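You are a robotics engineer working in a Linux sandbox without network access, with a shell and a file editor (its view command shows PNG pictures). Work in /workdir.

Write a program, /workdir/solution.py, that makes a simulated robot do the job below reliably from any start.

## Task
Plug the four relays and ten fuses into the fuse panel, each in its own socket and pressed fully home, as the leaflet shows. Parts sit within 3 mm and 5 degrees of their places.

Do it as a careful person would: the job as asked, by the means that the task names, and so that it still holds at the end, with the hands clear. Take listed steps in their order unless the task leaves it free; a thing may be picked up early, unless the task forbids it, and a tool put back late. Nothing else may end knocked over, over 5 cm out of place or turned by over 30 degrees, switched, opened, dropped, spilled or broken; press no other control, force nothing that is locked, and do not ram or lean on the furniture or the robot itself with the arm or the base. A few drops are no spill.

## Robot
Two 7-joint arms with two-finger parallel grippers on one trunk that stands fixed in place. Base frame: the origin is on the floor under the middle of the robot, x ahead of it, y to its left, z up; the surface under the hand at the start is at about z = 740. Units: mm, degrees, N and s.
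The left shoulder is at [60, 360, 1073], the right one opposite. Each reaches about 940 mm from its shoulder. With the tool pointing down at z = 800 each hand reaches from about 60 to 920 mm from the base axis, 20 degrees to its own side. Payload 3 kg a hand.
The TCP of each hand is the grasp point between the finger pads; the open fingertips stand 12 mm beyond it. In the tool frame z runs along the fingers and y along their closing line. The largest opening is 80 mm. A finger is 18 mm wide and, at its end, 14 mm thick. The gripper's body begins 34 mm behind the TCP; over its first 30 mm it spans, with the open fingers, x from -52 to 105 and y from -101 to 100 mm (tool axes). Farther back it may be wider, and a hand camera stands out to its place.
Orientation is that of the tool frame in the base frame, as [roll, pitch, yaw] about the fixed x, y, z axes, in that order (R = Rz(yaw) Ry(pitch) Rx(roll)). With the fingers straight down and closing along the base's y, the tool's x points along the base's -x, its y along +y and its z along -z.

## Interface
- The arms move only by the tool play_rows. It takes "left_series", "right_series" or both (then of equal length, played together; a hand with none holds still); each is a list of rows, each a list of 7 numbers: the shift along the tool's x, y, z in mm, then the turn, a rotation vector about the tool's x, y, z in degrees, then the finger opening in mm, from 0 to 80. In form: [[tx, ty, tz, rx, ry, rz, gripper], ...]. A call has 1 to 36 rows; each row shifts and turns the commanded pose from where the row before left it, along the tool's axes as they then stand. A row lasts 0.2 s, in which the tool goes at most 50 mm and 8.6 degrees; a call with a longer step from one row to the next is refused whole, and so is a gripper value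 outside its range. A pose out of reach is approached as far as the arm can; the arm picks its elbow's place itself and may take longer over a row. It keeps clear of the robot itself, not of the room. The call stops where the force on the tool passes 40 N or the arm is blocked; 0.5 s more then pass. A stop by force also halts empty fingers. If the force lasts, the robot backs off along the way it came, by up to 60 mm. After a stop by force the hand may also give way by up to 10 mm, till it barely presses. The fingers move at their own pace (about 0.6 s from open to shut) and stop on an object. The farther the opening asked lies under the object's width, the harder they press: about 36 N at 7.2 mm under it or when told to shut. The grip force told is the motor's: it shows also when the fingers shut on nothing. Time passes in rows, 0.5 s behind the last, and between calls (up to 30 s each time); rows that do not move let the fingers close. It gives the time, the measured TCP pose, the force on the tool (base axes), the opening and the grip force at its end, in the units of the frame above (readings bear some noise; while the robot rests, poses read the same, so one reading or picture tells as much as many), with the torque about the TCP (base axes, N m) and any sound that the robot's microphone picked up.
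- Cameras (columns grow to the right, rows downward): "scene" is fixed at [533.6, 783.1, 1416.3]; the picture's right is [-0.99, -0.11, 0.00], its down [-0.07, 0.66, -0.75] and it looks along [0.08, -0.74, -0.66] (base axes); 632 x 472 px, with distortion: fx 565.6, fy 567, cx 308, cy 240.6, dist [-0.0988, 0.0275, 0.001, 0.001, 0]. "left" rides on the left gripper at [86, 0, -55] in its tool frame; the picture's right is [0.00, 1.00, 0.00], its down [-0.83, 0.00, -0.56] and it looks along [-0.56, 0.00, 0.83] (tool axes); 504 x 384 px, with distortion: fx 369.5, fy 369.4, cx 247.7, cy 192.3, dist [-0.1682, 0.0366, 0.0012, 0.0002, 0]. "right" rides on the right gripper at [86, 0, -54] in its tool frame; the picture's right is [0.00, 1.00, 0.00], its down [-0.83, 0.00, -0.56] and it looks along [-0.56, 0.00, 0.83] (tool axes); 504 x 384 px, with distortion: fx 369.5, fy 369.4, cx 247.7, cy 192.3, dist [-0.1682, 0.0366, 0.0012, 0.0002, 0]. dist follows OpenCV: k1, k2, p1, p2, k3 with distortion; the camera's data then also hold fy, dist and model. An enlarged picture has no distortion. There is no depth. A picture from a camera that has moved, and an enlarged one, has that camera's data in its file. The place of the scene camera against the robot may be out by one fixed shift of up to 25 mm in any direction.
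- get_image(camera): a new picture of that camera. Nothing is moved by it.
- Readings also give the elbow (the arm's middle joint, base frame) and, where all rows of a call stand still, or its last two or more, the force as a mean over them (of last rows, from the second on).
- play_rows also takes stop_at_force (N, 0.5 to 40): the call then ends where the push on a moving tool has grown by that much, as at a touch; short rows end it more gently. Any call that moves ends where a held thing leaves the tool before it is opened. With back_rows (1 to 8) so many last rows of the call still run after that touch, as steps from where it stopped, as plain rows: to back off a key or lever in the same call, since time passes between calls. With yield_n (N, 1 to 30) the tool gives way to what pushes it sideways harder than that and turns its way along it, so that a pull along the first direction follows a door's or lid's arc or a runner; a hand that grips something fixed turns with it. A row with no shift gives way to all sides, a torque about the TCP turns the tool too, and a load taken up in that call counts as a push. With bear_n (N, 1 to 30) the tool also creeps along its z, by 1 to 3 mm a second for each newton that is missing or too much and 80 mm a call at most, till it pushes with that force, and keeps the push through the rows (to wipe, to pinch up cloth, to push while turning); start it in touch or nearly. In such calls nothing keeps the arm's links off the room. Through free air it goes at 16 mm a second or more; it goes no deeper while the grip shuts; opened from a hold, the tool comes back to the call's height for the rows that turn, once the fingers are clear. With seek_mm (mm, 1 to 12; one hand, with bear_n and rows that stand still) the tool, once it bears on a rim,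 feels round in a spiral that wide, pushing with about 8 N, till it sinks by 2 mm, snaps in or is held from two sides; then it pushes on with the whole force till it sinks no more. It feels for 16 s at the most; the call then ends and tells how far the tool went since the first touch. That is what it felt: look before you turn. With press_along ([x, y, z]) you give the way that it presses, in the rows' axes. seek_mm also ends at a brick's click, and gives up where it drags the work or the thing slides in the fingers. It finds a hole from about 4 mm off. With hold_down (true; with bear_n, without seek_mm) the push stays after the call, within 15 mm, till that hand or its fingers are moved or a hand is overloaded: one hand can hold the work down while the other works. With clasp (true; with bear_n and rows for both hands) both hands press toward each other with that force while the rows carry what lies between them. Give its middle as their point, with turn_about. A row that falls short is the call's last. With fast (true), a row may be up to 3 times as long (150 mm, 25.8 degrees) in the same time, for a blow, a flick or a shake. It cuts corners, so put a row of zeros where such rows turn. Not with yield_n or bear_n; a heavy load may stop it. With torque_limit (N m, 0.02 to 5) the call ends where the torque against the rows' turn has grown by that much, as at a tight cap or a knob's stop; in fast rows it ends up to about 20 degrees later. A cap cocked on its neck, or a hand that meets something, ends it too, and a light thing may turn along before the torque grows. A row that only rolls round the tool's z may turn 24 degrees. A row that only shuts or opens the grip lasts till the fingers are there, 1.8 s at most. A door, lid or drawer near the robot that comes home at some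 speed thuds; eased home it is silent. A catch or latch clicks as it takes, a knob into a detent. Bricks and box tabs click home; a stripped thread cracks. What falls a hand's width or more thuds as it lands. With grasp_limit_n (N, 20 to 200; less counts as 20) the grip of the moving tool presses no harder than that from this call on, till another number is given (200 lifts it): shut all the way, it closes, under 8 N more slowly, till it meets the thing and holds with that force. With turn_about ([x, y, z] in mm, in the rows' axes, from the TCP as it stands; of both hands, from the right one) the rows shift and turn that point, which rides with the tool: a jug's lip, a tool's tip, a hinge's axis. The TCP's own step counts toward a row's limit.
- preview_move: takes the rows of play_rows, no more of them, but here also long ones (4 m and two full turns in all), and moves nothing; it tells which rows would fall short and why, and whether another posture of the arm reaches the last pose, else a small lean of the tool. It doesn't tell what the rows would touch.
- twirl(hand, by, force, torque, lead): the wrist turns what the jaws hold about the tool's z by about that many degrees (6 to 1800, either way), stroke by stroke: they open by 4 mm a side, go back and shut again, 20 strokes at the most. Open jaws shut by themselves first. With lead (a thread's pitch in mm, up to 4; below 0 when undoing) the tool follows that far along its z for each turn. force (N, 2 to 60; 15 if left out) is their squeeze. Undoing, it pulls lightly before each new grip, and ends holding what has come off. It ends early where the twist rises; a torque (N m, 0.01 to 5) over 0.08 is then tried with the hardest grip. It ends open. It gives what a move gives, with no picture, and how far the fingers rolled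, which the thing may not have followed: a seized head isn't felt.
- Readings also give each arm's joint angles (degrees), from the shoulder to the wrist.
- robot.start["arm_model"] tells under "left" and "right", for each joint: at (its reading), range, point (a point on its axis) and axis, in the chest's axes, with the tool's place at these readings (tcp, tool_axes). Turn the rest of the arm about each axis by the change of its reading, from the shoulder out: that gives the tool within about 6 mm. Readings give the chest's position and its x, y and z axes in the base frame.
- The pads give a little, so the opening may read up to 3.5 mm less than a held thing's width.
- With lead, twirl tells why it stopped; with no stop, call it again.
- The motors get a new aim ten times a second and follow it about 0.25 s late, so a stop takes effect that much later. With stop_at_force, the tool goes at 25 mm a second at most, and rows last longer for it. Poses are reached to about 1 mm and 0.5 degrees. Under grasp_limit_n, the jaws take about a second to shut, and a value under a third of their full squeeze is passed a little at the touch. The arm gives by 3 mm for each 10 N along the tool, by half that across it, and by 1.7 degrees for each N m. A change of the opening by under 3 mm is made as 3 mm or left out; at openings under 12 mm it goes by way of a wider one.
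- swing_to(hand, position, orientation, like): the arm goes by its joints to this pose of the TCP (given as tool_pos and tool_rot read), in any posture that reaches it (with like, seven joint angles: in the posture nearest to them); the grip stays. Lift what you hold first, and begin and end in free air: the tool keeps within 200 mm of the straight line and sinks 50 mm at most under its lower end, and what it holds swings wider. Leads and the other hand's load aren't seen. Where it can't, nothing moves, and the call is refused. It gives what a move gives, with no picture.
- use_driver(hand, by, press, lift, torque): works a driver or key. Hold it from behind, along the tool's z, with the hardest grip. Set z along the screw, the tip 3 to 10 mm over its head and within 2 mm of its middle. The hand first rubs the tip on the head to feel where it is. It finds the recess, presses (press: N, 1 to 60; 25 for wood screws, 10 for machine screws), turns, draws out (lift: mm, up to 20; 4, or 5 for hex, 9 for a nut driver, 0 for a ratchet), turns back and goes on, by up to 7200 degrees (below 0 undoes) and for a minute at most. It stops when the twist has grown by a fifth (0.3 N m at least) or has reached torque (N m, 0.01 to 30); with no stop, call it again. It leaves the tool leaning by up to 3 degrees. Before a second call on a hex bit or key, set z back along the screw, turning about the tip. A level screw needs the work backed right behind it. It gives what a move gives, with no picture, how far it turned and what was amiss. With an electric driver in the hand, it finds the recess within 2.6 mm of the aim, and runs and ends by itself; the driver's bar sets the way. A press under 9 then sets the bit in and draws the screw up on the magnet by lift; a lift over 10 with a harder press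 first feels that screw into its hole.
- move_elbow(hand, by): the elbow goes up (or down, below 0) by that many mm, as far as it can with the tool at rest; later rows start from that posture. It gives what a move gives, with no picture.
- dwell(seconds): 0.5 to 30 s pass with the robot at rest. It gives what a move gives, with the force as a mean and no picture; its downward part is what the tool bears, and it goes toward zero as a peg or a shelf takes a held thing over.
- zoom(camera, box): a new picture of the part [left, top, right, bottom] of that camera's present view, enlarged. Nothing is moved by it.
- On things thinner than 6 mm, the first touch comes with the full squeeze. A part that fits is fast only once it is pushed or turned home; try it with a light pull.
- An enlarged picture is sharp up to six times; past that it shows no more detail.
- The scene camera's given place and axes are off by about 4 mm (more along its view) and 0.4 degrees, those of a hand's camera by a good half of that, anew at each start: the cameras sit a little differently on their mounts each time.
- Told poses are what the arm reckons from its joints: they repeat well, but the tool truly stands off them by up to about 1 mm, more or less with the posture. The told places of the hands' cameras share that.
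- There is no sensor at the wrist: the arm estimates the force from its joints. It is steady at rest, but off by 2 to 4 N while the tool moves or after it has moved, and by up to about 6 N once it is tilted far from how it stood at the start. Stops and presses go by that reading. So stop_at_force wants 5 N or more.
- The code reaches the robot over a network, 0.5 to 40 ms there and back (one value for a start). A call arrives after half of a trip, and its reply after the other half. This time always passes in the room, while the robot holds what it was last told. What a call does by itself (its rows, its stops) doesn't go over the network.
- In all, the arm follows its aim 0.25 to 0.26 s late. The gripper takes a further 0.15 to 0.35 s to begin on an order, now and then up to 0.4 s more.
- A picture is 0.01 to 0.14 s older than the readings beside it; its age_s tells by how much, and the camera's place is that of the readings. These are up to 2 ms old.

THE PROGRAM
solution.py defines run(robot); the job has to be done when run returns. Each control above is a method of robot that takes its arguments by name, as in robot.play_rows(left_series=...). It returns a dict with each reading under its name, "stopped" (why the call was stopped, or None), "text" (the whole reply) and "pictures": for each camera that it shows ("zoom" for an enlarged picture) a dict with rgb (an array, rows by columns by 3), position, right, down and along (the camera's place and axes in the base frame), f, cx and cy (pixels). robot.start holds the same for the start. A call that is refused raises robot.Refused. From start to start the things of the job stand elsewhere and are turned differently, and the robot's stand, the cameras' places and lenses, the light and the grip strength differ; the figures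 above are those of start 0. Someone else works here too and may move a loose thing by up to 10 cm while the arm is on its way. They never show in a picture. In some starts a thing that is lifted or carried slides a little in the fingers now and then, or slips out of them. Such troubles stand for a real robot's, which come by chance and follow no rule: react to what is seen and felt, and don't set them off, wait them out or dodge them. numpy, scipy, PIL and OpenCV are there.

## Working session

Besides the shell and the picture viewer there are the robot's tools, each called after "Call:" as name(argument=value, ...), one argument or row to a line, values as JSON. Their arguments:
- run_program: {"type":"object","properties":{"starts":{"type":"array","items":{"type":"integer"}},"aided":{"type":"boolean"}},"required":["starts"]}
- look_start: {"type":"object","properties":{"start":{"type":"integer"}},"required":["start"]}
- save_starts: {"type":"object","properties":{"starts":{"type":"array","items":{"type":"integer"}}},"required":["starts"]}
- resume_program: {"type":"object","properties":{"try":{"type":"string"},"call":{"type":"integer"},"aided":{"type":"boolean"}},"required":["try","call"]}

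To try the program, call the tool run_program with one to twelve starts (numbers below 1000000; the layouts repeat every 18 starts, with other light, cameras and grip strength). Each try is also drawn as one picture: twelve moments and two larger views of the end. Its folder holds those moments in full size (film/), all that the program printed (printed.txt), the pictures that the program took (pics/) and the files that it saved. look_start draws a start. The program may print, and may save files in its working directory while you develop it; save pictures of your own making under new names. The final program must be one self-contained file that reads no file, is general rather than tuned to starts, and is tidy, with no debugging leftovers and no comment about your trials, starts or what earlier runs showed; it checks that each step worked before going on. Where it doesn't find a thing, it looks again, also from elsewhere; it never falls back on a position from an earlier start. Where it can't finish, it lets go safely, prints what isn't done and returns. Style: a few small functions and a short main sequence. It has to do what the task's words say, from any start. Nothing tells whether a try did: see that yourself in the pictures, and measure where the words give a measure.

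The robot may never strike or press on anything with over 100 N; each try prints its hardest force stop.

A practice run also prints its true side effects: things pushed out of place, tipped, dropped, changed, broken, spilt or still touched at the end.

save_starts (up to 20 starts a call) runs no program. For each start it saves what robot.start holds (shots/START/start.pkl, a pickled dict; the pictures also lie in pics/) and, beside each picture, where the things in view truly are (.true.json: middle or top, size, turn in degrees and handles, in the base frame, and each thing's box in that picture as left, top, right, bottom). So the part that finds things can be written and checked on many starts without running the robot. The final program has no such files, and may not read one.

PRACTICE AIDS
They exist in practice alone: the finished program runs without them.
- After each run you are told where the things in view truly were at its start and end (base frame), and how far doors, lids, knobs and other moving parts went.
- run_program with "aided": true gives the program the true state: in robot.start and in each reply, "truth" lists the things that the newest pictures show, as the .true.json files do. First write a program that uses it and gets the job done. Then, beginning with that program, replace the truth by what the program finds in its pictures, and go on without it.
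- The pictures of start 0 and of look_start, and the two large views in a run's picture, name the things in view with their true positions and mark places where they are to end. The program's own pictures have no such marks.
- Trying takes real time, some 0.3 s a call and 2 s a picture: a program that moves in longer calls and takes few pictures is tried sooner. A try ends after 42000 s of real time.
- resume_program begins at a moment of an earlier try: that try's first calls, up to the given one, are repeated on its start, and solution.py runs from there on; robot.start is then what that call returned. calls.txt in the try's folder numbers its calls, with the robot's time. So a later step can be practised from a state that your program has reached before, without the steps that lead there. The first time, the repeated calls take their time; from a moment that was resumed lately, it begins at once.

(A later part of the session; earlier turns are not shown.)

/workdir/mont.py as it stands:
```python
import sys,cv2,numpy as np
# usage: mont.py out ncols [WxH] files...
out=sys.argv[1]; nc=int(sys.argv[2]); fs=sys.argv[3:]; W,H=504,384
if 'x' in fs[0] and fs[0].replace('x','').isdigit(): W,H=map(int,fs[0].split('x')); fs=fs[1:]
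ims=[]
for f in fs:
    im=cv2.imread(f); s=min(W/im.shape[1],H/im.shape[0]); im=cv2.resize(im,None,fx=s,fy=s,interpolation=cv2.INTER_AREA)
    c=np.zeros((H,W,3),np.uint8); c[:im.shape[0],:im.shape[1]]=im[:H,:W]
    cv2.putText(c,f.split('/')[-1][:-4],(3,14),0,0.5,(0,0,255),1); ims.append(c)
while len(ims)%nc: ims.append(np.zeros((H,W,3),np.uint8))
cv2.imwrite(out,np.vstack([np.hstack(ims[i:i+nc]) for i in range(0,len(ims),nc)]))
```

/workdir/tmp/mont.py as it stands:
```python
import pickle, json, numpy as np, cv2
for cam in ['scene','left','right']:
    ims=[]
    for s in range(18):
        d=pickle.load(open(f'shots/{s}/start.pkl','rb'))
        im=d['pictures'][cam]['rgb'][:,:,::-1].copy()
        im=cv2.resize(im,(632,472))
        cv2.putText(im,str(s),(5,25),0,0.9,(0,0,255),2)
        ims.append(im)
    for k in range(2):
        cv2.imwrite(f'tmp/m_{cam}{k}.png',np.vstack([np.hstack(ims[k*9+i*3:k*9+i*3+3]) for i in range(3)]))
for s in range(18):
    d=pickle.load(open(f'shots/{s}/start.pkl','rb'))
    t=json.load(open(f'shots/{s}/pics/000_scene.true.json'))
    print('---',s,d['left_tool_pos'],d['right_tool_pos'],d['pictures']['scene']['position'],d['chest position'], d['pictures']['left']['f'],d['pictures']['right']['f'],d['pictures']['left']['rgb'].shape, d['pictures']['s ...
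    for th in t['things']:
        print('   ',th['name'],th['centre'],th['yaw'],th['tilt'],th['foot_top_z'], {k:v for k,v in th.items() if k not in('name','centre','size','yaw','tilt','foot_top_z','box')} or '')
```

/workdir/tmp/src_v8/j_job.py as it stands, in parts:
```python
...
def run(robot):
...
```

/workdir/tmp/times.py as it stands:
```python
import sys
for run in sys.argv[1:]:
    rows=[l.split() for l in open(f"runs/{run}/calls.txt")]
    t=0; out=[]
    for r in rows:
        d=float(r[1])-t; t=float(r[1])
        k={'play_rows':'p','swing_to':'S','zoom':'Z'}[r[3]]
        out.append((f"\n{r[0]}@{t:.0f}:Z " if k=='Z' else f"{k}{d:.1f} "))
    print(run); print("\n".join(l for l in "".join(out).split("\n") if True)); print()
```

Call:
run_program(
  starts=[11016,11017,11018,11019,11020,11021,11022,11023,11027],
)

```text
start 11016: the program ran to its end; ended at 1306 s after 899 calls; force stops 0; side effects: none; picture: runs/067_start11016/film.png
truly, at the start (base frame, mm): black relay middle [799.0, 147.0, 754.0], turned 16.0 degrees; green relay middle [582.0, 173.0, 754.0], turned -17.0 degrees; grey relay middle [800.0, 264.0, 754.0], turned -69.0 degrees; yellow relay middle [722.0, 368.0, 754.0], turned 51.0 degrees; blue maxi fuse middle [608.0, 19.0, 750.0], turned -173.0 degrees; orange maxi fuse middle [802.0, -407.0, 744.0], turned 120.0 degrees; green maxi fuse middle [769.0, -99.0, 750.0], turned 3.0 degrees; red maxi fuse middle [760.0, -202.0, 744.0], turned -86.0 degrees; yellow blade fuse middle [812.0, -257.0, 743.0], turned -83.0 degrees; green blade fuse middle [590.0, -202.0, 743.0], turned 147.0 degrees; brown blade fuse middle [823.0, -164.0, 743.0], turned -107.0 degrees; purple blade fuse middle [598.0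, -167.0, 743.0], turned -118.0 degrees; fuse holder middle [685.0, -275.0, 749.0], turned -90.0 degrees; relay holder middle [685.0, 255.0, 749.0], turned -90.0 degrees
truly, at the end (base frame, mm): black relay middle [719.0, 78.0, 797.0], turned -90.0 degrees; green relay middle [719.0, 26.0, 797.0], turned -90.0 degrees; grey relay middle [719.0, -26.0, 797.0], turned -90.0 degrees; yellow relay middle [719.0, -78.0, 797.0], turned -90.0 degrees; blue maxi fuse middle [661.0, 92.0, 795.0], turned -90.0 degrees; orange maxi fuse middle [661.0, 66.0, 795.0], turned -90.0 degrees; green maxi fuse middle [661.0, 40.0, 795.0], turned -90.0 degrees; red maxi fuse middle [661.0, 14.0, 795.0], turned -90.0 degrees; yellow blade fuse middle [661.0, -18.0, 793.0], turned -90.0 degrees; red blade fuse middle [661.0, -35.0, 793.0], turned -90.0 degrees; green blade fuse middle [661.0, -51.0, 793.0], turned -90.0 degrees; brown blade fuse middle [661.0, -68.0, 793.0], turned -90.0 degrees; blue blade fuse middle [661.0, -84.0, 793.0], turned -90.0 degrees; purple blade fuse middle [661.0, -101.0, 793.0], turned -90.0 degrees
black relay: stopped (left hand): the held thing left the tool; the commanded pose is now the measured one; trying again
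yellow relay: stopped (left hand): the held thing left the tool; the commanded pose is now the measured one; trying again
yellow relay: it is not well between the fingers; trying again
All relays and fuses are home.

start 11017: the program ran to its end; ended at 1311 s after 891 calls; force stops 0; side effects: none; picture: runs/067_start11017/film.png
truly, at the start (base frame, mm): black relay middle [916.0, 282.0, 754.0], turned -68.0 degrees; green relay middle [519.0, 340.0, 754.0], turned 81.0 degrees; grey relay middle [518.0, 167.0, 754.0], turned 163.0 degrees; yellow relay middle [526.0, 224.0, 754.0], turned -73.0 degrees; blue maxi fuse middle [784.0, -281.0, 744.0], turned -110.0 degrees; orange maxi fuse middle [500.0, 16.0, 744.0], turned -128.0 degrees; green maxi fuse middle [833.0, -404.0, 744.0], turned 12.0 degrees; red maxi fuse middle [626.0, -171.0, 744.0], turned -113.0 degrees; yellow blade fuse middle [670.0, -398.0, 743.0], turned 22.0 degrees; red blade fuse middle [786.0, -224.0, 743.0], turned -137.0 degrees; green blade fuse middle [765.0, -163.0, 743.0], turned 129.0 degrees; brown blade fuse middle [537.0, -227.0, 743.0], turned 174.0 degrees; blue blade fuse middle [596.0, -226.0, 743.0], turned -35.0 degrees; purple blade fuse middle [533.0, -136.0, 743.0], turned -83.0 degrees; fuse holder middle [685.0, -275.0, 749.0], turned -90.0 degrees; relay holder middle [685.0, 255.0, 749.0], turned -90.0 degrees
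truly, at the end (base frame, mm): black relay middle [719.0, 78.0, 797.0], turned -90.0 degrees; green relay middle [719.0, 26.0, 797.0], turned -90.0 degrees; grey relay middle [719.0, -26.0, 797.0], turned -90.0 degrees; yellow relay middle [719.0, -78.0, 797.0], turned -90.0 degrees; blue maxi fuse middle [661.0, 92.0, 795.0], turned -90.0 degrees; orange maxi fuse middle [661.0, 66.0, 795.0], turned -90.0 degrees; green maxi fuse middle [661.0, 40.0, 795.0], turned -90.0 degrees; red maxi fuse middle [661.0, 14.0, 795.0], turned -90.0 degrees; yellow blade fuse middle [661.0, -18.0, 793.0], turned -90.0 degrees; red blade fuse middle [661.0, -35.0, 793.0], turned -90.0 degrees; green blade fuse middle [661.0, -51.0, 793.0], turned -90.0 degrees; brown blade fuse middle [661.0, -68.0, 793.0], turned -90.0 degrees; blue blade fuse middle [661.0, -84.0, 793.0], turned -90.0 degrees; purple blade fuse middle [661.0, -101.0, 793.0], turned -90.0 degrees
grey relay: it is not well between the fingers; trying again
blue maxi fuse: it is not where it was; trying again
green maxi fuse: stopped (right hand): the held thing left the tool; the commanded pose is now the measured one; trying again
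All relays and fuses are home.

start 11018: the program ran to its end; ended at 1217 s after 861 calls; force stops 0; side effects: none; picture: runs/067_start11018/film.png
truly, at the start (base frame, mm): black relay middle [708.0, 122.0, 754.0], turned -118.0 degrees; green relay middle [542.0, 109.0, 757.0], turned 90.0 degrees; grey relay middle [692.0, 60.0, 754.0], turned 133.0 degrees; yellow relay middle [612.0, 117.0, 754.0], turned 93.0 degrees; blue maxi fuse middle [396.0, -299.0, 744.0], turned 135.0 degrees; orange maxi fuse middle [692.0, -302.0, 744.0], turned -69.0 degrees; green maxi fuse middle [787.0, -266.0, 744.0], turned -54.0 degrees; red maxi fuse middle [725.0, -241.0, 744.0], turned 21.0 degrees; yellow blade fuse middle [467.0, -91.0, 743.0], turned 111.0 degrees; red blade fuse middle [332.0, -358.0, 743.0], turned -107.0 degrees; green blade fuse middle [625.0, -416.0, 743.0], turned 115.0 degrees; brown blade fuse middle [442.0, -178.0, 743.0], turned -115.0 degrees; blue blade fuse middle [729.0, -427.0, 743.0], turned -36.0 degrees; purple blade fuse middle [556.0, -207.0, 743.0], turned 154.0 degrees; fuse holder middle [585.0, -325.0, 749.0], turned -90.0 degrees; relay holder middle [585.0, 205.0, 749.0], turned -90.0 degrees
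truly, at the end (base frame, mm): black relay middle [619.0, 28.0, 797.0], turned -90.0 degrees; green relay middle [619.0, -24.0, 797.0], turned -90.0 degrees; grey relay middle [619.0, -76.0, 797.0], turned -90.0 degrees; yellow relay middle [619.0, -128.0, 797.0], turned -90.0 degrees; blue maxi fuse middle [561.0, 42.0, 795.0], turned 90.0 degrees; orange maxi fuse middle [561.0, 16.0, 795.0], turned -90.0 degrees; green maxi fuse middle [561.0, -10.0, 795.0], turned -90.0 degrees; red maxi fuse middle [561.0, -36.0, 795.0], turned -90.0 degrees; yellow blade fuse middle [561.0, -68.0, 793.0], turned 90.0 degrees; red blade fuse middle [561.0, -85.0, 793.0], turned -90.0 degrees; green blade fuse middle [561.0, -101.0, 793.0], turned -90.0 degrees; brown blade fuse middle [561.0, -118.0, 793.0], turned -90.0 degrees; blue blade fuse middle [561.0, -134.0, 793.0], turned -90.0 degrees; purple blade fuse middle [561.0, -151.0, 793.0], turned -90.0 degrees; fuse holder middle [585.0, -325.0, 749.0], turned -90.0 degrees; relay holder middle [585.0, 205.0, 749.0], turned -90.0 degrees
All relays and fuses are home.

start 11019: the program ran to its end; ended at 1354 s after 942 calls; force stops 0; side effects: none; picture: runs/067_start11019/film.png
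truly, at the start (base frame, mm): black relay middle [771.0, -80.0, 759.0], turned 0.0 degrees; green relay middle [548.0, 291.0, 754.0], turned -1.0 degrees; grey relay middle [613.0, 157.0, 758.0], turned 66.0 degrees; yellow relay middle [843.0, 212.0, 754.0], turned -10.0 degrees; blue maxi fuse middle [684.0, -141.0, 750.0], turned -101.0 degrees; orange maxi fuse middle [712.0, -453.0, 744.0], turned -84.0 degrees; green maxi fuse middle [881.0, -364.0, 744.0], turned -100.0 degrees; red maxi fuse middle [510.0, -61.0, 744.0], turned 1.0 degrees; yellow blade fuse middle [609.0, -76.0, 749.0], turned 163.0 degrees; red blade fuse middle [799.0, -326.0, 743.0], turned -165.0 degrees; green blade fuse middle [521.0, -135.0, 743.0], turned 85.0 degrees; brown blade fuse middle [493.0, -180.0, 743.0], turned -84.0 degrees; blue blade fuse middle [538.0, 5.0, 743.0], turned 176.0 degrees; purple blade fuse middle [515.0, -283.0, 743.0], turned 110.0 degrees; fuse holder middle [685.0, -275.0, 749.0], turned -90.0 degrees; relay holder middle [685.0, 255.0, 749.0], turned -90.0 degrees
truly, at the end (base frame, mm): black relay middle [719.0, 78.0, 797.0], turned -90.0 degrees; green relay middle [719.0, 26.0, 797.0], turned -90.0 degrees; grey relay middle [719.0, -26.0, 797.0], turned -90.0 degrees; yellow relay middle [719.0, -78.0, 797.0], turned -90.0 degrees; blue maxi fuse middle [661.0, 92.0, 795.0], turned -90.0 degrees; orange maxi fuse middle [661.0, 66.0, 795.0], turned -90.0 degrees; green maxi fuse middle [661.0, 40.0, 795.0], turned -90.0 degrees; red maxi fuse middle [661.0, 14.0, 795.0], turned -90.0 degrees; yellow blade fuse middle [661.0, -18.0, 793.0], turned 90.0 degrees; red blade fuse middle [661.0, -35.0, 793.0], turned -90.0 degrees; green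 blade fuse middle [661.0, -51.0, 793.0], turned -90.0 degrees; brown blade fuse middle [661.0, -68.0, 793.0], turned -90.0 degrees; blue blade fuse middle [661.0, -84.0, 793.0], turned -90.0 degrees; purple blade fuse middle [661.0, -101.0, 793.0], turned -90.0 degrees
All relays and fuses are home.

start 11020: the program ran to its end; ended at 1877 s after 1140 calls; force stops 1, the hardest at 40 N; side effects: none; picture: runs/067_start11020/film.png
truly, at the start (base frame, mm): black relay middle [630.0, 205.0, 758.0], turned 90.0 degrees; green relay middle [779.0, 105.0, 757.0], turned 0.0 degrees; grey relay middle [774.0, 265.0, 754.0], turned -11.0 degrees; yellow relay middle [895.0, 253.0, 754.0], turned 150.0 degrees; blue maxi fuse middle [486.0, -215.0, 744.0], turned 49.0 degrees; orange maxi fuse middle [520.0, -115.0, 744.0], turned 162.0 degrees; green maxi fuse middle [765.0, -279.0, 744.0], turned -3.0 degrees; red maxi fuse middle [822.0, -166.0, 744.0], turned -73.0 degrees; yellow blade fuse middle [848.0, -324.0, 743.0], turned -124.0 degrees; red blade fuse middle [510.0, -56.0, 743.0], turned 73.0 degrees; green blade fuse middle [569.0, -57.0, 743.0], turned -129.0 degrees; brown blade fuse middle [803.0, -112.0, 743.0], turned -68.0 degrees; purple blade fuse middle [601.0, 97.0, 747.0], turned 180.0 degrees; fuse holder middle [685.0, -225.0, 749.0], turned -90.0 degrees; relay holder middle [685.0, 305.0, 749.0], turned -90.0 degrees; leaflet middle [963.0, -51.0, 873.0], turned -87.0 degrees
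truly, at the end (base frame, mm): black relay middle [719.0, 128.0, 797.0], turned -90.0 degrees; green relay middle [719.0, 76.0, 797.0], turned -90.0 degrees; grey relay middle [719.0, 23.0, 798.0], turned -90.0 degrees; yellow relay middle [719.0, -28.0, 797.0], turned -90.0 degrees; blue maxi fuse middle [661.0, 142.0, 795.0], turned -90.0 degrees; orange maxi fuse middle [661.0, 116.0, 795.0], turned -90.0 degrees; green maxi fuse middle [661.0, 90.0, 795.0], turned -90.0 degrees; red maxi fuse middle [661.0, 64.0, 795.0], turned -90.0 degrees; yellow blade fuse middle [661.0, 32.0, 793.0], turned -90.0 degrees; red blade fuse middle [661.0, 15.0, 793.0], turned -90.0 degrees; green blade fuse middle [661.0, -1.0, 793.0], turned -90.0 degrees; brown blade fuse middle [661.0, -18.0, 793.0], turned -90.0 degrees; blue blade fuse middle [661.0, -34.0, 793.0], turned -90.0 degrees; purple blade fuse middle [661.0, -51.0, 793.0], turned -90.0 degrees; relay holder middle [685.0, 305.0, 749.0], turned -90.0 degrees
black relay: it is not well between the fingers; trying again
black relay: it is not where it was; trying again
black relay: it is not found
black relay: it is not found
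All relays and fuses are home.

start 11021: the program ran to its end; ended at 1248 s after 857 calls; force stops 0; side effects: none; picture: runs/067_start11021/film.png
truly, at the start (base frame, mm): black relay middle [540.0, 339.0, 754.0], turned -101.0 degrees; green relay middle [453.0, 151.0, 754.0], turned -96.0 degrees; grey relay middle [819.0, 367.0, 754.0], turned -147.0 degrees; yellow relay middle [542.0, 200.0, 754.0], turned 46.0 degrees; blue maxi fuse middle [793.0, 65.0, 744.0], turned -3.0 degrees; orange maxi fuse middle [676.0, -168.0, 744.0], turned 22.0 degrees; green maxi fuse middle [784.0, -88.0, 744.0], turned -2.0 degrees; red maxi fuse middle [878.0, -394.0, 744.0], turned -41.0 degrees; yellow blade fuse middle [745.0, -148.0, 748.0], turned -90.0 degrees; red blade fuse middle [838.0, -286.0, 743.0], turned -19.0 degrees; green blade fuse middle [849.0, -211.0, 743.0], turned -72.0 degrees; brown blade fuse middle [526.0, -27.0, 743.0], turned 82.0 degrees; blue blade fuse middle [670.0, -432.0, 743.0], turned -143.0 degrees; purple blade fuse middle [596.0, -21.0, 746.0], turned -179.0 degrees; relay holder middle [685.0, 255.0, 749.0], turned -90.0 degrees; fuse holder middle [685.0, -275.0, 749.0], turned -90.0 degrees
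truly, at the end (base frame, mm): black relay middle [719.0, 78.0, 797.0], turned -90.0 degrees; green relay middle [719.0, 26.0, 797.0], turned -90.0 degrees; grey relay middle [719.0, -26.0, 797.0], turned -90.0 degrees; yellow relay middle [719.0, -78.0, 797.0], turned -90.0 degrees; blue maxi fuse middle [661.0, 92.0, 795.0], turned 90.0 degrees; orange maxi fuse middle [661.0, 66.0, 795.0], turned -90.0 degrees; green maxi fuse middle [661.0, 40.0, 795.0], turned -90.0 degrees; red maxi fuse middle [661.0, 14.0, 795.0], turned -90.0 degrees; yellow blade fuse middle [661.0, -18.0, 793.0], turned 90.0 degrees; red blade fuse middle [661.0, -35.0, 793.0], turned -90.0 degrees; green blade fuse middle [661.0, -51.0, 793.0], turned -90.0 degrees; brown blade fuse middle [661.0, -68.0, 793.0], turned -90.0 degrees; blue blade fuse middle [661.0, -84.0, 793.0], turned -90.0 degrees; purple blade fuse middle [661.0, -101.0, 793.0], turned -90.0 degrees
All relays and fuses are home.

start 11022: the program ran to its end; ended at 1239 s after 847 calls; force stops 0; side effects: none; picture: runs/067_start11022/film.png
truly, at the start (base frame, mm): black relay middle [484.0, 230.0, 754.0], turned 21.0 degrees; green relay middle [537.0, -123.0, 755.0], turned -179.0 degrees; grey relay middle [758.0, 242.0, 754.0], turned 128.0 degrees; yellow relay middle [539.0, -51.0, 757.0], turned 180.0 degrees; blue maxi fuse middle [812.0, -275.0, 744.0], turned 139.0 degrees; orange maxi fuse middle [638.0, -426.0, 744.0], turned 52.0 degrees; green maxi fuse middle [490.0, -178.0, 744.0], turned -167.0 degrees; red maxi fuse middle [485.0, -304.0, 744.0], turned 157.0 degrees; yellow blade fuse middle [412.0, -354.0, 743.0], turned 90.0 degrees; red blade fuse middle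 [759.0, -245.0, 743.0], turned -41.0 degrees; green blade fuse middle [399.0, -113.0, 743.0], turned -102.0 degrees; brown blade fuse middle [559.0, -329.0, 743.0], turned -73.0 degrees; blue blade fuse middle [530.0, -228.0, 743.0], turned -107.0 degrees; purple blade fuse middle [762.0, -342.0, 743.0], turned 63.0 degrees; relay holder middle [635.0, 205.0, 749.0], turned -90.0 degrees; fuse holder middle [635.0, -325.0, 749.0], turned -90.0 degrees
truly, at the end (base frame, mm): black relay middle [669.0, 28.0, 797.0], turned -90.0 degrees; green relay middle [669.0, -24.0, 797.0], turned -90.0 degrees; grey relay middle [669.0, -77.0, 797.0], turned -90.0 degrees; yellow relay middle [669.0, -128.0, 797.0], turned -90.0 degrees; blue maxi fuse middle [611.0, 42.0, 795.0], turned -90.0 degrees; orange maxi fuse middle [611.0, 16.0, 795.0], turned 90.0 degrees; green maxi fuse middle [611.0, -10.0, 795.0], turned -90.0 degrees; red maxi fuse middle [611.0, -36.0, 795.0], turned -90.0 degrees; yellow blade fuse middle [611.0, -68.0, 793.0], turned -90.0 degrees; red blade fuse middle [611.0, -85.0, 793.0], turned -90.0 degrees; green blade fuse middle [611.0, -101.0, 793.0], turned -90.0 degrees; brown blade fuse middle [611.0, -118.0, 793.0], turned -90.0 degrees; blue blade fuse middle [611.0, -134.0, 793.0], turned -90.0 degrees; purple blade fuse middle [611.0, -151.0, 793.0], turned -90.0 degrees; fuse holder middle [635.0, -325.0, 749.0], turned -90.0 degrees
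brown blade fuse: it is not where it was; trying again
All relays and fuses are home.

start 11023: the program ran to its end; ended at 1325 s after 927 calls; force stops 0; side effects: none; picture: runs/067_start11023/film.png
truly, at the start (base frame, mm): black relay middle [498.0, 14.0, 759.0], turned -179.0 degrees; green relay middle [441.0, 167.0, 754.0], turned 36.0 degrees; grey relay middle [734.0, 122.0, 754.0], turned -144.0 degrees; yellow relay middle [717.0, 304.0, 754.0], turned 78.0 degrees; blue maxi fuse middle [740.0, -243.0, 744.0], turned 88.0 degrees; orange maxi fuse middle [705.0, -185.0, 744.0], turned -17.0 degrees; green maxi fuse middle [717.0, -330.0, 744.0], turned 153.0 degrees; red maxi fuse middle [490.0, -320.0, 744.0], turned 16.0 degrees; yellow blade fuse middle [692.0, -86.0, 749.0], turned -125.0 degrees; red blade fuse middle [472.0, -146.0, 743.0], turned 101.0 degrees; green blade fuse middle [678.0, -54.0, 743.0], turned -155.0 degrees; brown blade fuse middle [467.0, -209.0, 743.0], turned -9.0 degrees; blue blade fuse middle [729.0, 67.0, 743.0], turned -170.0 degrees; purple blade fuse middle [433.0, 42.0, 743.0], turned -136.0 degrees; relay holder middle [585.0, 255.0, 749.0], turned -90.0 degrees; fuse holder middle [570.0, -306.0, 749.0], turned -87.0 degrees
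truly, at the end (base frame, mm): black relay middle [619.0, 78.0, 797.0], turned -90.0 degrees; green relay middle [619.0, 26.0, 797.0], turned -90.0 degrees; grey relay middle [619.0, -26.0, 797.0], turned -90.0 degrees; yellow relay middle [619.0, -78.0, 797.0], turned -90.0 degrees; blue maxi fuse middle [561.0, 92.0, 795.0], turned -90.0 degrees; orange maxi fuse middle [561.0, 66.0, 795.0], turned -90.0 degrees; green maxi fuse middle [561.0, 40.0, 795.0], turned -90.0 degrees; red maxi fuse middle [561.0, 14.0, 795.0], turned -90.0 degrees; yellow blade fuse middle [561.0, -18.0, 793.0], turned -90.0 degrees; red blade fuse middle [561.0, -35.0, 793.0], turned -90.0 degrees; green blade fuse middle [561.0, -51.0, 793.0], turned -90.0 degrees; brown blade fuse middle [561.0, -68.0, 793.0], turned -90.0 degrees; blue blade fuse middle [561.0, -84.0, 793.0], turned -90.0 degrees; purple blade fuse middle [561.0, -101.0, 793.0], turned -90.0 degrees; fuse holder middle [570.0, -306.0, 749.0], turned -87.0 degrees; relay holder middle [585.0, 255.0, 749.0], turned -90.0 degrees
All relays and fuses are home.

start 11027: the program ran to its end; ended at 1697 s after 992 calls; force stops 0; side effects: none; picture: runs/067_start11027/film.png
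truly, at the start (base frame, mm): black relay middle [612.0, 105.0, 754.0], turned 8.0 degrees; green relay middle [588.0, 8.0, 754.0], turned -42.0 degrees; grey relay middle [867.0, 418.0, 754.0], turned -164.0 degrees; yellow relay middle [827.0, 239.0, 754.0], turned 65.0 degrees; blue maxi fuse middle [878.0, -214.0, 744.0], turned -152.0 degrees; orange maxi fuse middle [780.0, -117.0, 744.0], turned -163.0 degrees; green maxi fuse middle [823.0, 73.0, 749.0], turned 0.0 degrees; red maxi fuse middle [543.0, -75.0, 744.0], turned -122.0 degrees; yellow blade fuse middle [600.0, -247.0, 743.0], turned -57.0 degrees; red blade fuse middle [770.0, -368.0, 743.0], turned 133.0 degrees; green blade fuse middle [819.0, -29.0, 745.0], turned 4.0 degrees; brown blade fuse middle [819.0, -337.0, 743.0], turned 82.0 degrees; blue blade fuse middle [862.0, -95.0, 743.0], turned -45.0 degrees; purple blade fuse middle [813.0, -191.0, 743.0], turned 133.0 degrees; relay holder middle [735.0, 305.0, 749.0], turned -90.0 degrees; fuse holder middle [735.0, -225.0, 749.0], turned -90.0 degrees
truly, at the end (base frame, mm): black relay middle [769.0, 128.0, 797.0], turned -90.0 degrees; green relay middle [769.0, 76.0, 797.0], turned -90.0 degrees; grey relay middle [769.0, 24.0, 797.0], turned -90.0 degrees; yellow relay middle [769.0, -28.0, 797.0], turned -90.0 degrees; blue maxi fuse middle [711.0, 142.0, 795.0], turned -90.0 degrees; orange maxi fuse middle [711.0, 116.0, 795.0], turned -90.0 degrees; green maxi fuse middle [711.0, 90.0, 795.0], turned 90.0 degrees; red maxi fuse middle [711.0, 64.0, 795.0], turned -90.0 degrees; yellow blade fuse middle [711.0, 32.0, 793.0], turned -90.0 degrees; red blade fuse middle [711.0, 15.0, 793.0], turned -90.0 degrees; green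 blade fuse middle [711.0, -1.0, 793.0], turned -90.0 degrees; brown blade fuse middle [711.0, -18.0, 793.0], turned -90.0 degrees; blue blade fuse middle [711.0, -34.0, 793.0], turned -90.0 degrees; purple blade fuse middle [711.0, -51.0, 793.0], turned -90.0 degrees
All relays and fuses are home.
```

```bash
cd /workdir && cmp solution.py tmp/final_v8.py && echo v8 && python tmp/times.py 067_start11020 | cut -c1-150 | sed -n 48,175p
```

```text
v8
101@194:Z S2.2 
103@196:Z S5.4 S3.1 
106@204:Z S2.6 
108@207:Z S5.6 
110@213:Z S2.2 
112@215:Z S6.0 
114@221:Z S2.4 
116@223:Z S11.4 
118@235:Z S1.5 S4.7 
121@241:Z S6.3 
123@247:Z S2.9 
125@250:Z S8.5 p1.6 
128@260:Z p3.1 p1.1 p1.1 p1.4 p0.8 p1.1 S2.5 
136@271:Z S2.6 
138@274:Z S8.1 p1.1 
141@283:Z p1.2 S1.9 
144@286:Z S2.3 
146@288:Z S5.8 
148@294:Z S3.5 
150@298:Z S6.5 
152@304:Z S2.4 
154@307:Z S6.7 
156@314:Z S2.4 
158@316:Z S8.5 
160@324:Z S5.0 
162@330:Z S10.4 S3.5 
165@343:Z S2.8 
167@346:Z S8.8 
169@355:Z S5.4 
171@360:Z S12.1 
173@373:Z S2.3 
175@375:Z S3.8 
177@379:Z S2.3 
179@381:Z S4.4 
181@386:Z S3.4 S1.9 
184@391:Z S2.2 
186@393:Z S3.8 
188@397:Z S2.1 
190@399:Z S3.1 
192@402:Z S16.1 
194@418:Z S2.3 
196@420:Z S27.6 
198@448:Z S2.5 
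200@451:Z S2.1 
202@453:Z S2.8 
204@456:Z S2.4 
206@458:Z S3.1 
208@461:Z S3.3 
210@464:Z S1.7 
212@466:Z S3.2 S2.6 
215@472:Z S2.3 
217@474:Z S2.9 
219@477:Z S3.3 
221@480:Z S2.6 
223@483:Z S1.9 
225@485:Z S2.8 
227@488:Z S1.8 
229@490:Z S21.0 S3.1 
232@514:Z S2.6 
234@516:Z S33.0 p0.7 
237@550:Z p2.8 p1.2 p0.9 p1.3 S1.4 S1.8 p1.7 p1.8 p1.3 p1.1 S2.3 
249@568:Z S4.8 S3.8 p1.2 
253@577:Z p2.9 p0.9 p1.3 p1.4 S1.4 S2.2 S2.3 S1.0 p1.6 p1.8 
264@594:Z p1.6 p0.7 p0.7 p0.8 p0.7 p0.7 p0.8 p0.7 p0.7 p0.8 p0.7 p0.7 p0.7 p0.8 p0.7 p0.7 p0.8 p0.7 p0.7 p1.6 p1.4 p1.1 S5.1 S2.9 p1.3 
290@622:Z p2.8 p1.0 p1.1 p1.3 S1.2 S1.9 S1.0 p1.7 p2.0 p1.1 p1.1 S2.2 
303@641:Z S5.6 S3.8 p1.3 
307@651:Z p2.8 p1.2 p1.1 p1.5 S1.2 S2.3 S2.5 S1.0 p1.5 p1.7 
318@668:Z p1.6 p0.7 p0.7 p0.8 p0.7 p0.7 p0.8 p0.7 p0.7 p0.8 p0.7 p0.7 p0.7 p0.8 p0.7 p0.7 p0.8 p0.7 p0.7 p1.6 p1.4 p1.1 S5.0 S3.4 p1.2 
344@697:Z p2.8 p1.2 p1.1 p1.3 S2.4 S3.5 S1.2 p1.8 p1.9 p1.1 p1.1 S3.3 
357@720:Z S6.3 S3.8 p1.3 
361@731:Z p2.8 p1.2 p1.1 p1.3 S1.2 S2.4 S2.2 S1.0 p1.5 p1.9 
372@748:Z p1.5 p0.8 p0.7 p0.7 p0.8 p0.7 p0.7 p0.8 p0.7 p0.7 p0.8 p0.7 p0.7 p0.7 p0.8 p0.7 p0.7 p0.8 p0.7 p1.5 p1.4 p1.2 S2.9 S2.7 
397@772:Z S2.7 
399@775:Z S2.4 
401@777:Z S3.1 
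403@780:Z S2.7 
405@783:Z S3.2 
407@786:Z S3.0 S2.0 
410@791:Z S1.5 
412@793:Z S3.0 
414@796:Z S1.5 
416@797:Z S3.8 
418@801:Z S16.1 S3.2 
421@820:Z S2.3 
423@823:Z S28.7 
425@851:Z S2.5 
427@854:Z S2.1 
429@856:Z S2.8 
431@859:Z S3.1 
433@862:Z S3.0 
435@865:Z S3.3 
437@868:Z S1.9 
439@870:Z S3.2 S2.3 
442@876:Z S2.4 
444@878:Z S2.9 
446@881:Z S3.3 
448@884:Z S2.6 
450@887:Z S2.5 
452@890:Z S2.8 
454@893:Z S1.7 
456@894:Z S20.9 S3.5 
459@919:Z S2.3 
461@921:Z S32.2 
463@953:Z S2.4 
465@956:Z S2.4 
467@958:Z S3.8 
469@962:Z S1.8 
471@964:Z S3.2 
473@967:Z S3.0 S2.7 
476@973:Z S2.4 
478@975:Z S3.7 
480@979:Z S1.5 
482@980:Z S3.7 
484@984:Z S16.7 S3.3 
487@1004:Z S2.5 
489@1007:Z S6.2 p1.1 
492@1014:Z p2.8 p1.0 p2.0 p1.3 S1.2 S3.8 p1.7 p1.5 p1.2 p1.1 S2.3 
504@1034:Z S7.8 S2.3 S2.2 p1.3 
509@1048:Z p2.9 p0.9 p1.1 p1.3 S1.4 S4.1 S1.0 p1.6 p2.2 
519@1064:Z p1.5 p0.7 p0.8 p0.7 p0.7 p0.8 p0.7 p0.7 p0.7 p0.8 p0.7 p0.7 p0.8 p0.7 p0.7 p0.8 p0.7 p0.7 p0.7 p0.8 p1.5 p1.1 p1.2 S3.7 S2.9 p1.2 
546@1091:Z p3.0 p1.6 p1.2 p1.3 S1.2 S2.3 p1.8 p1.5 p1.1 p1.1 S2.1 S3.6 p1.3 
560@1114:Z p2.9 p1.3 p0.8 p1.1 p1.3 S1.4 S2.2 S2.3 S1.0 p1.5 p1.9 
572@1132:Z p1.8 p0.7 p0.7 p0.8 p0.7 p0.7 p0.8 p0.7 p0.7 p0.8 p0.7 p0.7 p0.8 p0.7 p0.7 p0.8 p0.7 p1.3 p1.3 p1.2 S4.5 p1.3 
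595@1155:Z p3.1 p1.3 p0.7 p1.2 p1.3 S1.2 S4.6 p1.7 p1.7 p1.6 p1.1 S2.3 S3.6 p1.3 
610@1182:Z p3.1 p1.3 p0.8 p1.1 p1.3 S1.4 S2.3 S2.2 S1.0 p1.5 p2.1 
622@1200:Z p1.8 p0.7 p0.7 p0.8 p0.7 p0.7 p0.8 p0.7 p0.7 p0.7 p0.8 p0.7 p0.7 p0.8 p0.7 p0.7 p0.7 p0.8 p0.7 p0.7 p1.6 p1.1 p1.1 S2.2 S2.7 p1.2 
649@1225:Z p3.1 p1.3 p0.8 p1.1 p1.3 S1.3 S4.8 p1.7 p1.9 p1.4 p1.2 S2.6 S3.7 p1.2 
664@1253:Z p3.2 p1.3 p0.7 p1.2 p1.3 S1.4 S2.3 S2.3 S1.0 p1.5 p1.9 
```

View /workdir/runs/067_start11020/film.png

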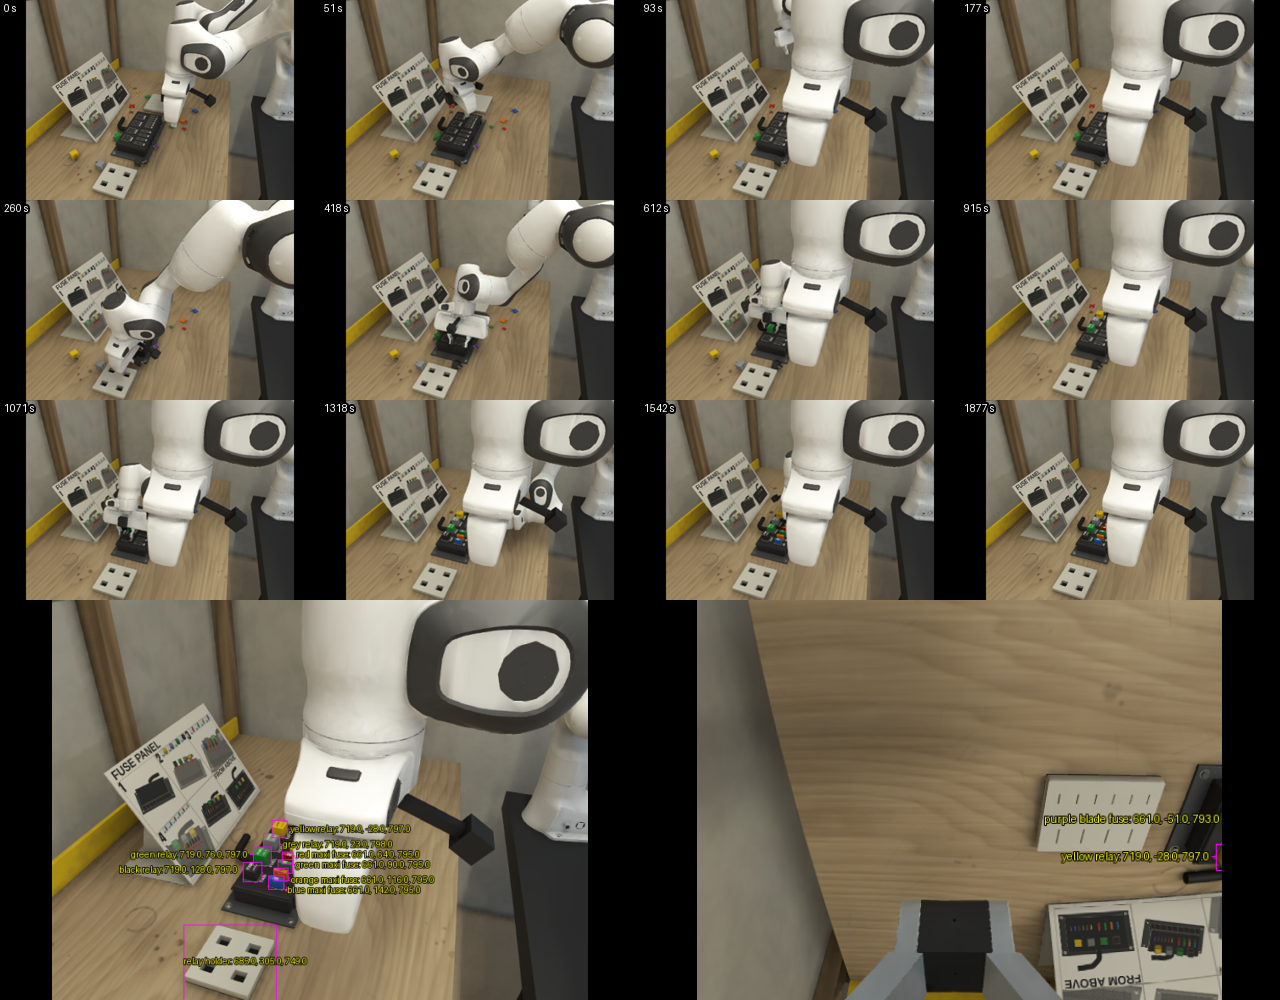

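```bash
cd /workdir && python - <<'EOF'
import glob, subprocess
d = "runs/067_start11020"
calls = [l.split() for l in open(d + "/calls.txt")]
zooms = [int(c[0]) for c in calls if c[3] == "zoom"]
fs = sorted(glob.glob(d + "/pics/*_zoom.png"), key=lambda f: int(f.split("/")[-1].split("_")[0]))
print(len(zooms), len(fs))
m = dict(zip(zooms, fs))
want = [128, 136, 138, 141, 144, 146, 148, 150, 152, 156, 194, 196, 232, 234, 421, 459, 487, 489, 492, 504]
print([(w, m[w].split("/")[-1][:4]) for w in want])
subprocess.run(["python", "mont.py", "tmp/v.png", "5", "400x305"] + [m[w] for w in want])
EOF
```

```text
199 199
[(128, '155_'), (136, '164_'), (138, '166_'), (141, '170_'), (144, '173_'), (146, '176_'), (148, '178_'), (150, '180_'), (152, '183_'), (156, '187_'), (194, '230_'), (196, '232_'), (232, '271_'), (234, '273_'), (421, '468_'), (459, '508_'), (487, '537_'), (489, '539_'), (492, '542_'), (504, '555_')]
```

View /workdir/tmp/v.png

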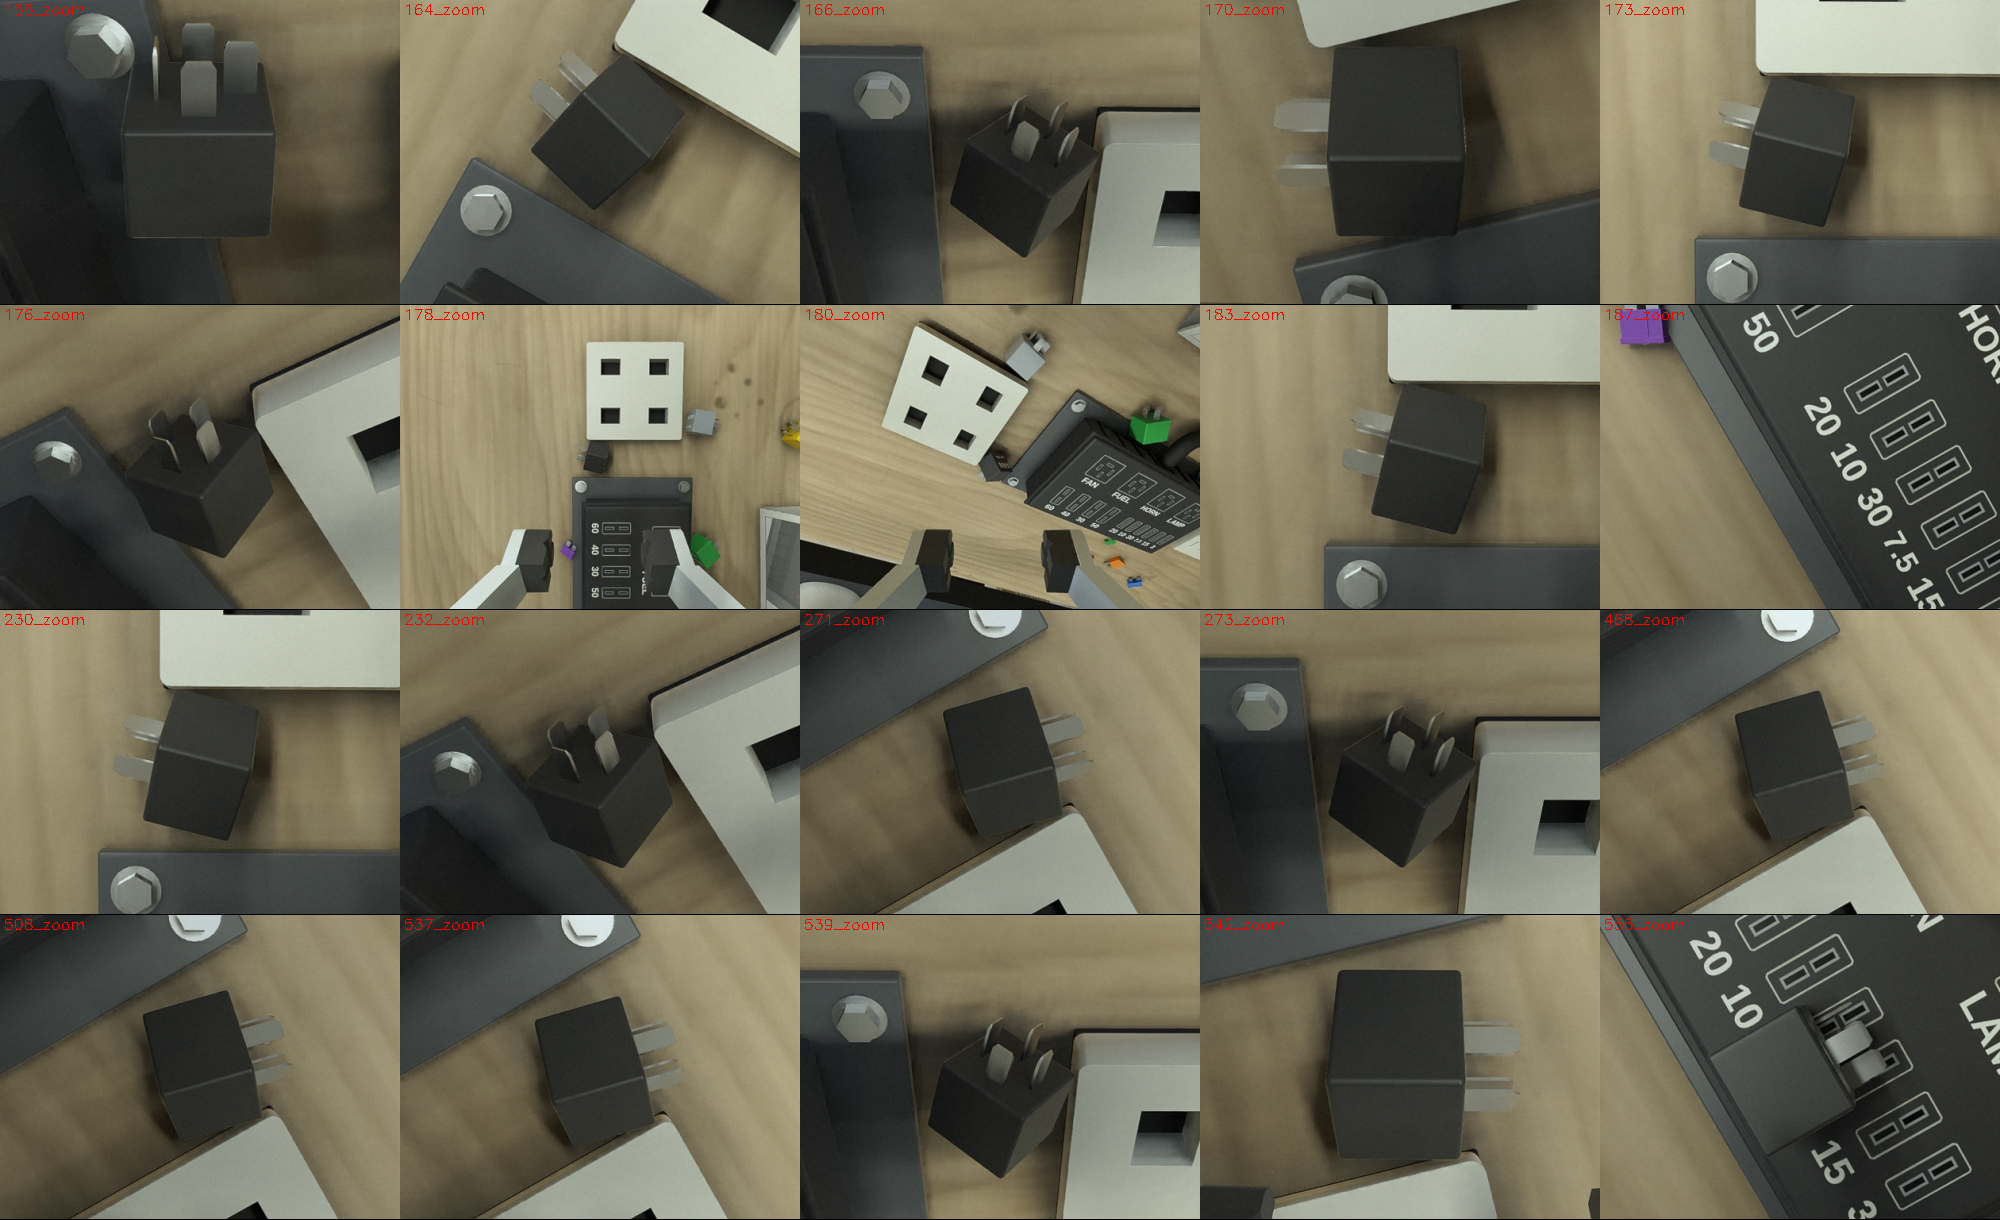

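```bash
cd /workdir && cat src/d_locate.py; nproc; ls -la runs/*/notes.pkl | wc -l; grep -l "locate(" tmp/t*.py | tr '\n' ' '
```

```text
# ---------------------------------------------------------------- a part's pose from close pictures

class Clues:
    """Small maps of a view: edge strength in eight directions, then likeness to the part's colour and to metal."""

    PAD = 40

    def __init__(self, view, part, point, blockers, fineness):
        self.view, self.shape, self.blockers = view, part.shape, blockers
        self.zoom = min(1.0, fineness / view.scale(point))
        down, right = np.gradient(self.shrunk(view.tone), axis=(0, 1))
        total = np.sqrt((down ** 2 + right ** 2).sum(2)) + 1e-6
        maps = []
        for angle in np.arange(8) * np.pi / 8:
            across = norm(right * np.cos(angle) + down * np.sin(angle), axis=2)
            maps.append(cv2.GaussianBlur(np.tanh(across / 0.06) * (across / total) ** 6, (0, 0), 0.6))
        maps += [self.shrunk(likeness(view, colour)) for colour in (part.colour, "metal")]
        self.maps = np.pad(np.float32(maps), [(0, 0), (self.PAD,) * 2, (self.PAD,) * 2])

    def shrunk(self, image):
        return cv2.resize(image, None, fx=self.zoom, fy=self.zoom, interpolation=cv2.INTER_AREA)

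    def scores(self, pose, offsets):
        """How well the maps bear out the part at this pose, moved by each of the offsets."""
        points, normals, contour, metal = outline(self.shape, pose, self.view, self.blockers)
        middle = apply(pose, self.shape.middle)
        pixels, outward = self.view.project(points), normals * self.view.scale(middle)
        rim, pins = contour & ~metal, contour & metal
        ways = np.round(np.arctan2(normals[:, 1], normals[:, 0]) / (np.pi / 8)).astype(int) % 8
        # Each probe: which points, how many mm outside them, in which map, with what weight.
        probes = [(rim, 0, ways, 1.0), (pins, 0, ways, 0.7), (~contour, 0, ways, 0.3),
                  (rim, -1.2, 8, 0.6), (rim, 1.2, 8, -0.5), (pins, -0.4, 9, 0.3), (pins, 1.0, 9, -0.3)]
        places = np.vstack([(pixels + out * outward)[which] for which, out, _, _ in probes])
        layers = np.concatenate([np.broadcast_to(layer, len(pixels))[which] for which, _, layer, _ in probes])
        weights = np.concatenate([np.full(which.sum(), weight, np.float32) for which, _, _, weight in probes])
        moves = np.round((self.view.project(middle + offsets) - self.view.project(middle)) * self.zoom).astype(int)
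        moves = np.clip(moves, 9 - self.PAD, self.PAD - 9) @ [1, self.maps.shape[2]]
        moves, back = np.unique(moves, return_inverse=True)
        x, y = (np.round((places + 0.5) * self.zoom - 0.5).astype(int) + self.PAD).T
        cells = np.ravel_multi_index((layers, y, x), self.maps.shape, mode="clip")
        found = weights @ self.maps.take(cells[:, None] + moves, mode="clip") - 0.4 * weights[layers < 8].sum()
        return found[back] / self.shape.rim


def lying(shape, tilt=0):
    """A part's poses on the level z = 0, its middle over the origin: on its sides (so tilted), its head, its pins."""
    sides = [turn(y=90 + tilt) @ turn(z=roll) for roll in (90, 0, 270, 180)[:4 // len(shape.turns)]]
    rests = [rest @ shift(*-shape.middle) for rest in sides + [turn(x=180), np.eye(4)]]
    return [shift(z=-lowest(shape, rest)) @ rest for rest in rests]


def lowest(shape, pose):
    return min((b.pose[2, 3] - np.abs(b.pose[2, :3]) @ b.half) for b in placed(pose, shape.boxes))


def turned(pose, middle, rotation):
    """A part's pose, turned about its middle by a rotation vector of the base frame."""
    point = apply(pose, middle)
    return shift(*point) @ turn(*rotation) @ shift(*-point) @ pose


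def fit_about(part, views, foot, floor, blockers):
    """Fit a part that lies about the point foot: the score, the share of its contour that is seen, and its pose."""
    shape, step = part.shape, part.shape.radius / 16
    coarse, fine = ([Clues(view, part, foot, blockers, fineness) for view in views] for fineness in (1.1 / step, 2.5))
    play = level_grid(np.zeros(3), 1.2, 0.4).reshape(-1, 3)

    def likeliest(poses, reach, rises):
        offsets = (level_grid(np.zeros(3), reach * step, step)[..., None, :] + np.outer(rises, UP)).reshape(-1, 3)
        scores = np.array([sum(clues.scores(pose, offsets) for clues in coarse) for pose in poses])
        scores = scores - 0.002 * np.abs(offsets[:, 2])
        return [shift(*offsets[scores[k].argmax()]) @ poses[k] for k in np.argsort(-scores.max(1))[:6]]

    def refined(guess, tilt):
        pose, share = fit_part(shape, views, guess, blockers, (3, 3, 1.5, tilt, tilt, 6))
        doubt = 0.06 * (np.abs(pose[2, :3]).max() < 0.999) + 0.1 * max(floor - 3 - lowest(shape, pose), 0)
        return np.mean([clues.scores(pose, play).max() for clues in fine]) - doubt, share, pose

    rests = [shift(*foot) @ turn(z=yaw) @ rest for rest in lying(shape) for yaw in range(0, 360, 9)]
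    rests = likeliest(rests, 13, [rise for rise in (-6, -3, 0, 3, 6) if foot[2] + rise > floor - 1])
    fits = [refined(guess, tilt) for guess in rests for tilt in (0.02, 5)]
    best = max(fits, key=lambda found: found[0])[2]
    twins = [best @ shift(*shape.middle) @ turn(*flip) @ turn(z=roll) @ shift(*-shape.middle)
             for flip in ((0, 0, 0), (180, 0, 0)) for roll in (0, 90, 180, 270)[:1 if len(shape.turns) > 1 else 4]]
    leans = [turn(z=way)[:3, 0] * angle for way in range(0, 360, 45) for angle in (12, 25)]
    leaning = [turned(twin, shape.middle, lean) for twin in twins for lean in leans]
    leaning = likeliest(leaning, 3, (-3, -1.5, 0, 1.5, 3))
    fits += [refined(guess, tilt) for guess in twins for tilt in (0.02, 5)] + [refined(guess, 5) for guess in leaning]
    return max(fits, key=lambda found: found[0])


def locate(part, views, foot, floor, blockers):
    """The best fit of a part near the point foot; where a fit ends far from there, the search follows it."""
    fits = []
    for _ in range(3):
        fits.append(fit_about(part, views, foot, floor, blockers))
        way = (apply(fits[-1][2], part.shape.middle) - foot) * [1, 1, 0]
        if norm(way) < 0.6 * part.shape.radius:
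            break
        foot = foot + way
    return max(fits, key=lambda found: found[0])


def relocate(part, view, pose, blockers, reach, turns):
    """A part's pose by one view, on the level of an expected pose, within reach and turns of it; and its score."""
    middle = apply(pose, part.shape.middle)
    clues = Clues(view, part, middle, blockers, 25 / reach)
    offsets = level_grid(np.zeros(3), reach, reach / 25).reshape(-1, 3)
    guesses = []
    for rotation in turns:
        guess = turned(pose, part.shape.middle, rotation)
        scores = clues.scores(guess, offsets) - 0.004 * norm(offsets, axis=1) - 0.002 * norm(rotation)
        guesses.append((scores.max(), shift(*offsets[scores.argmax()]) @ guess))
    return max(guesses, key=lambda guess: guess[0])[::-1]
2
86
tmp/t22.py tmp/t27.py tmp/t28.py tmp/t54.py tmp/t55.py tmp/t6.py 
```

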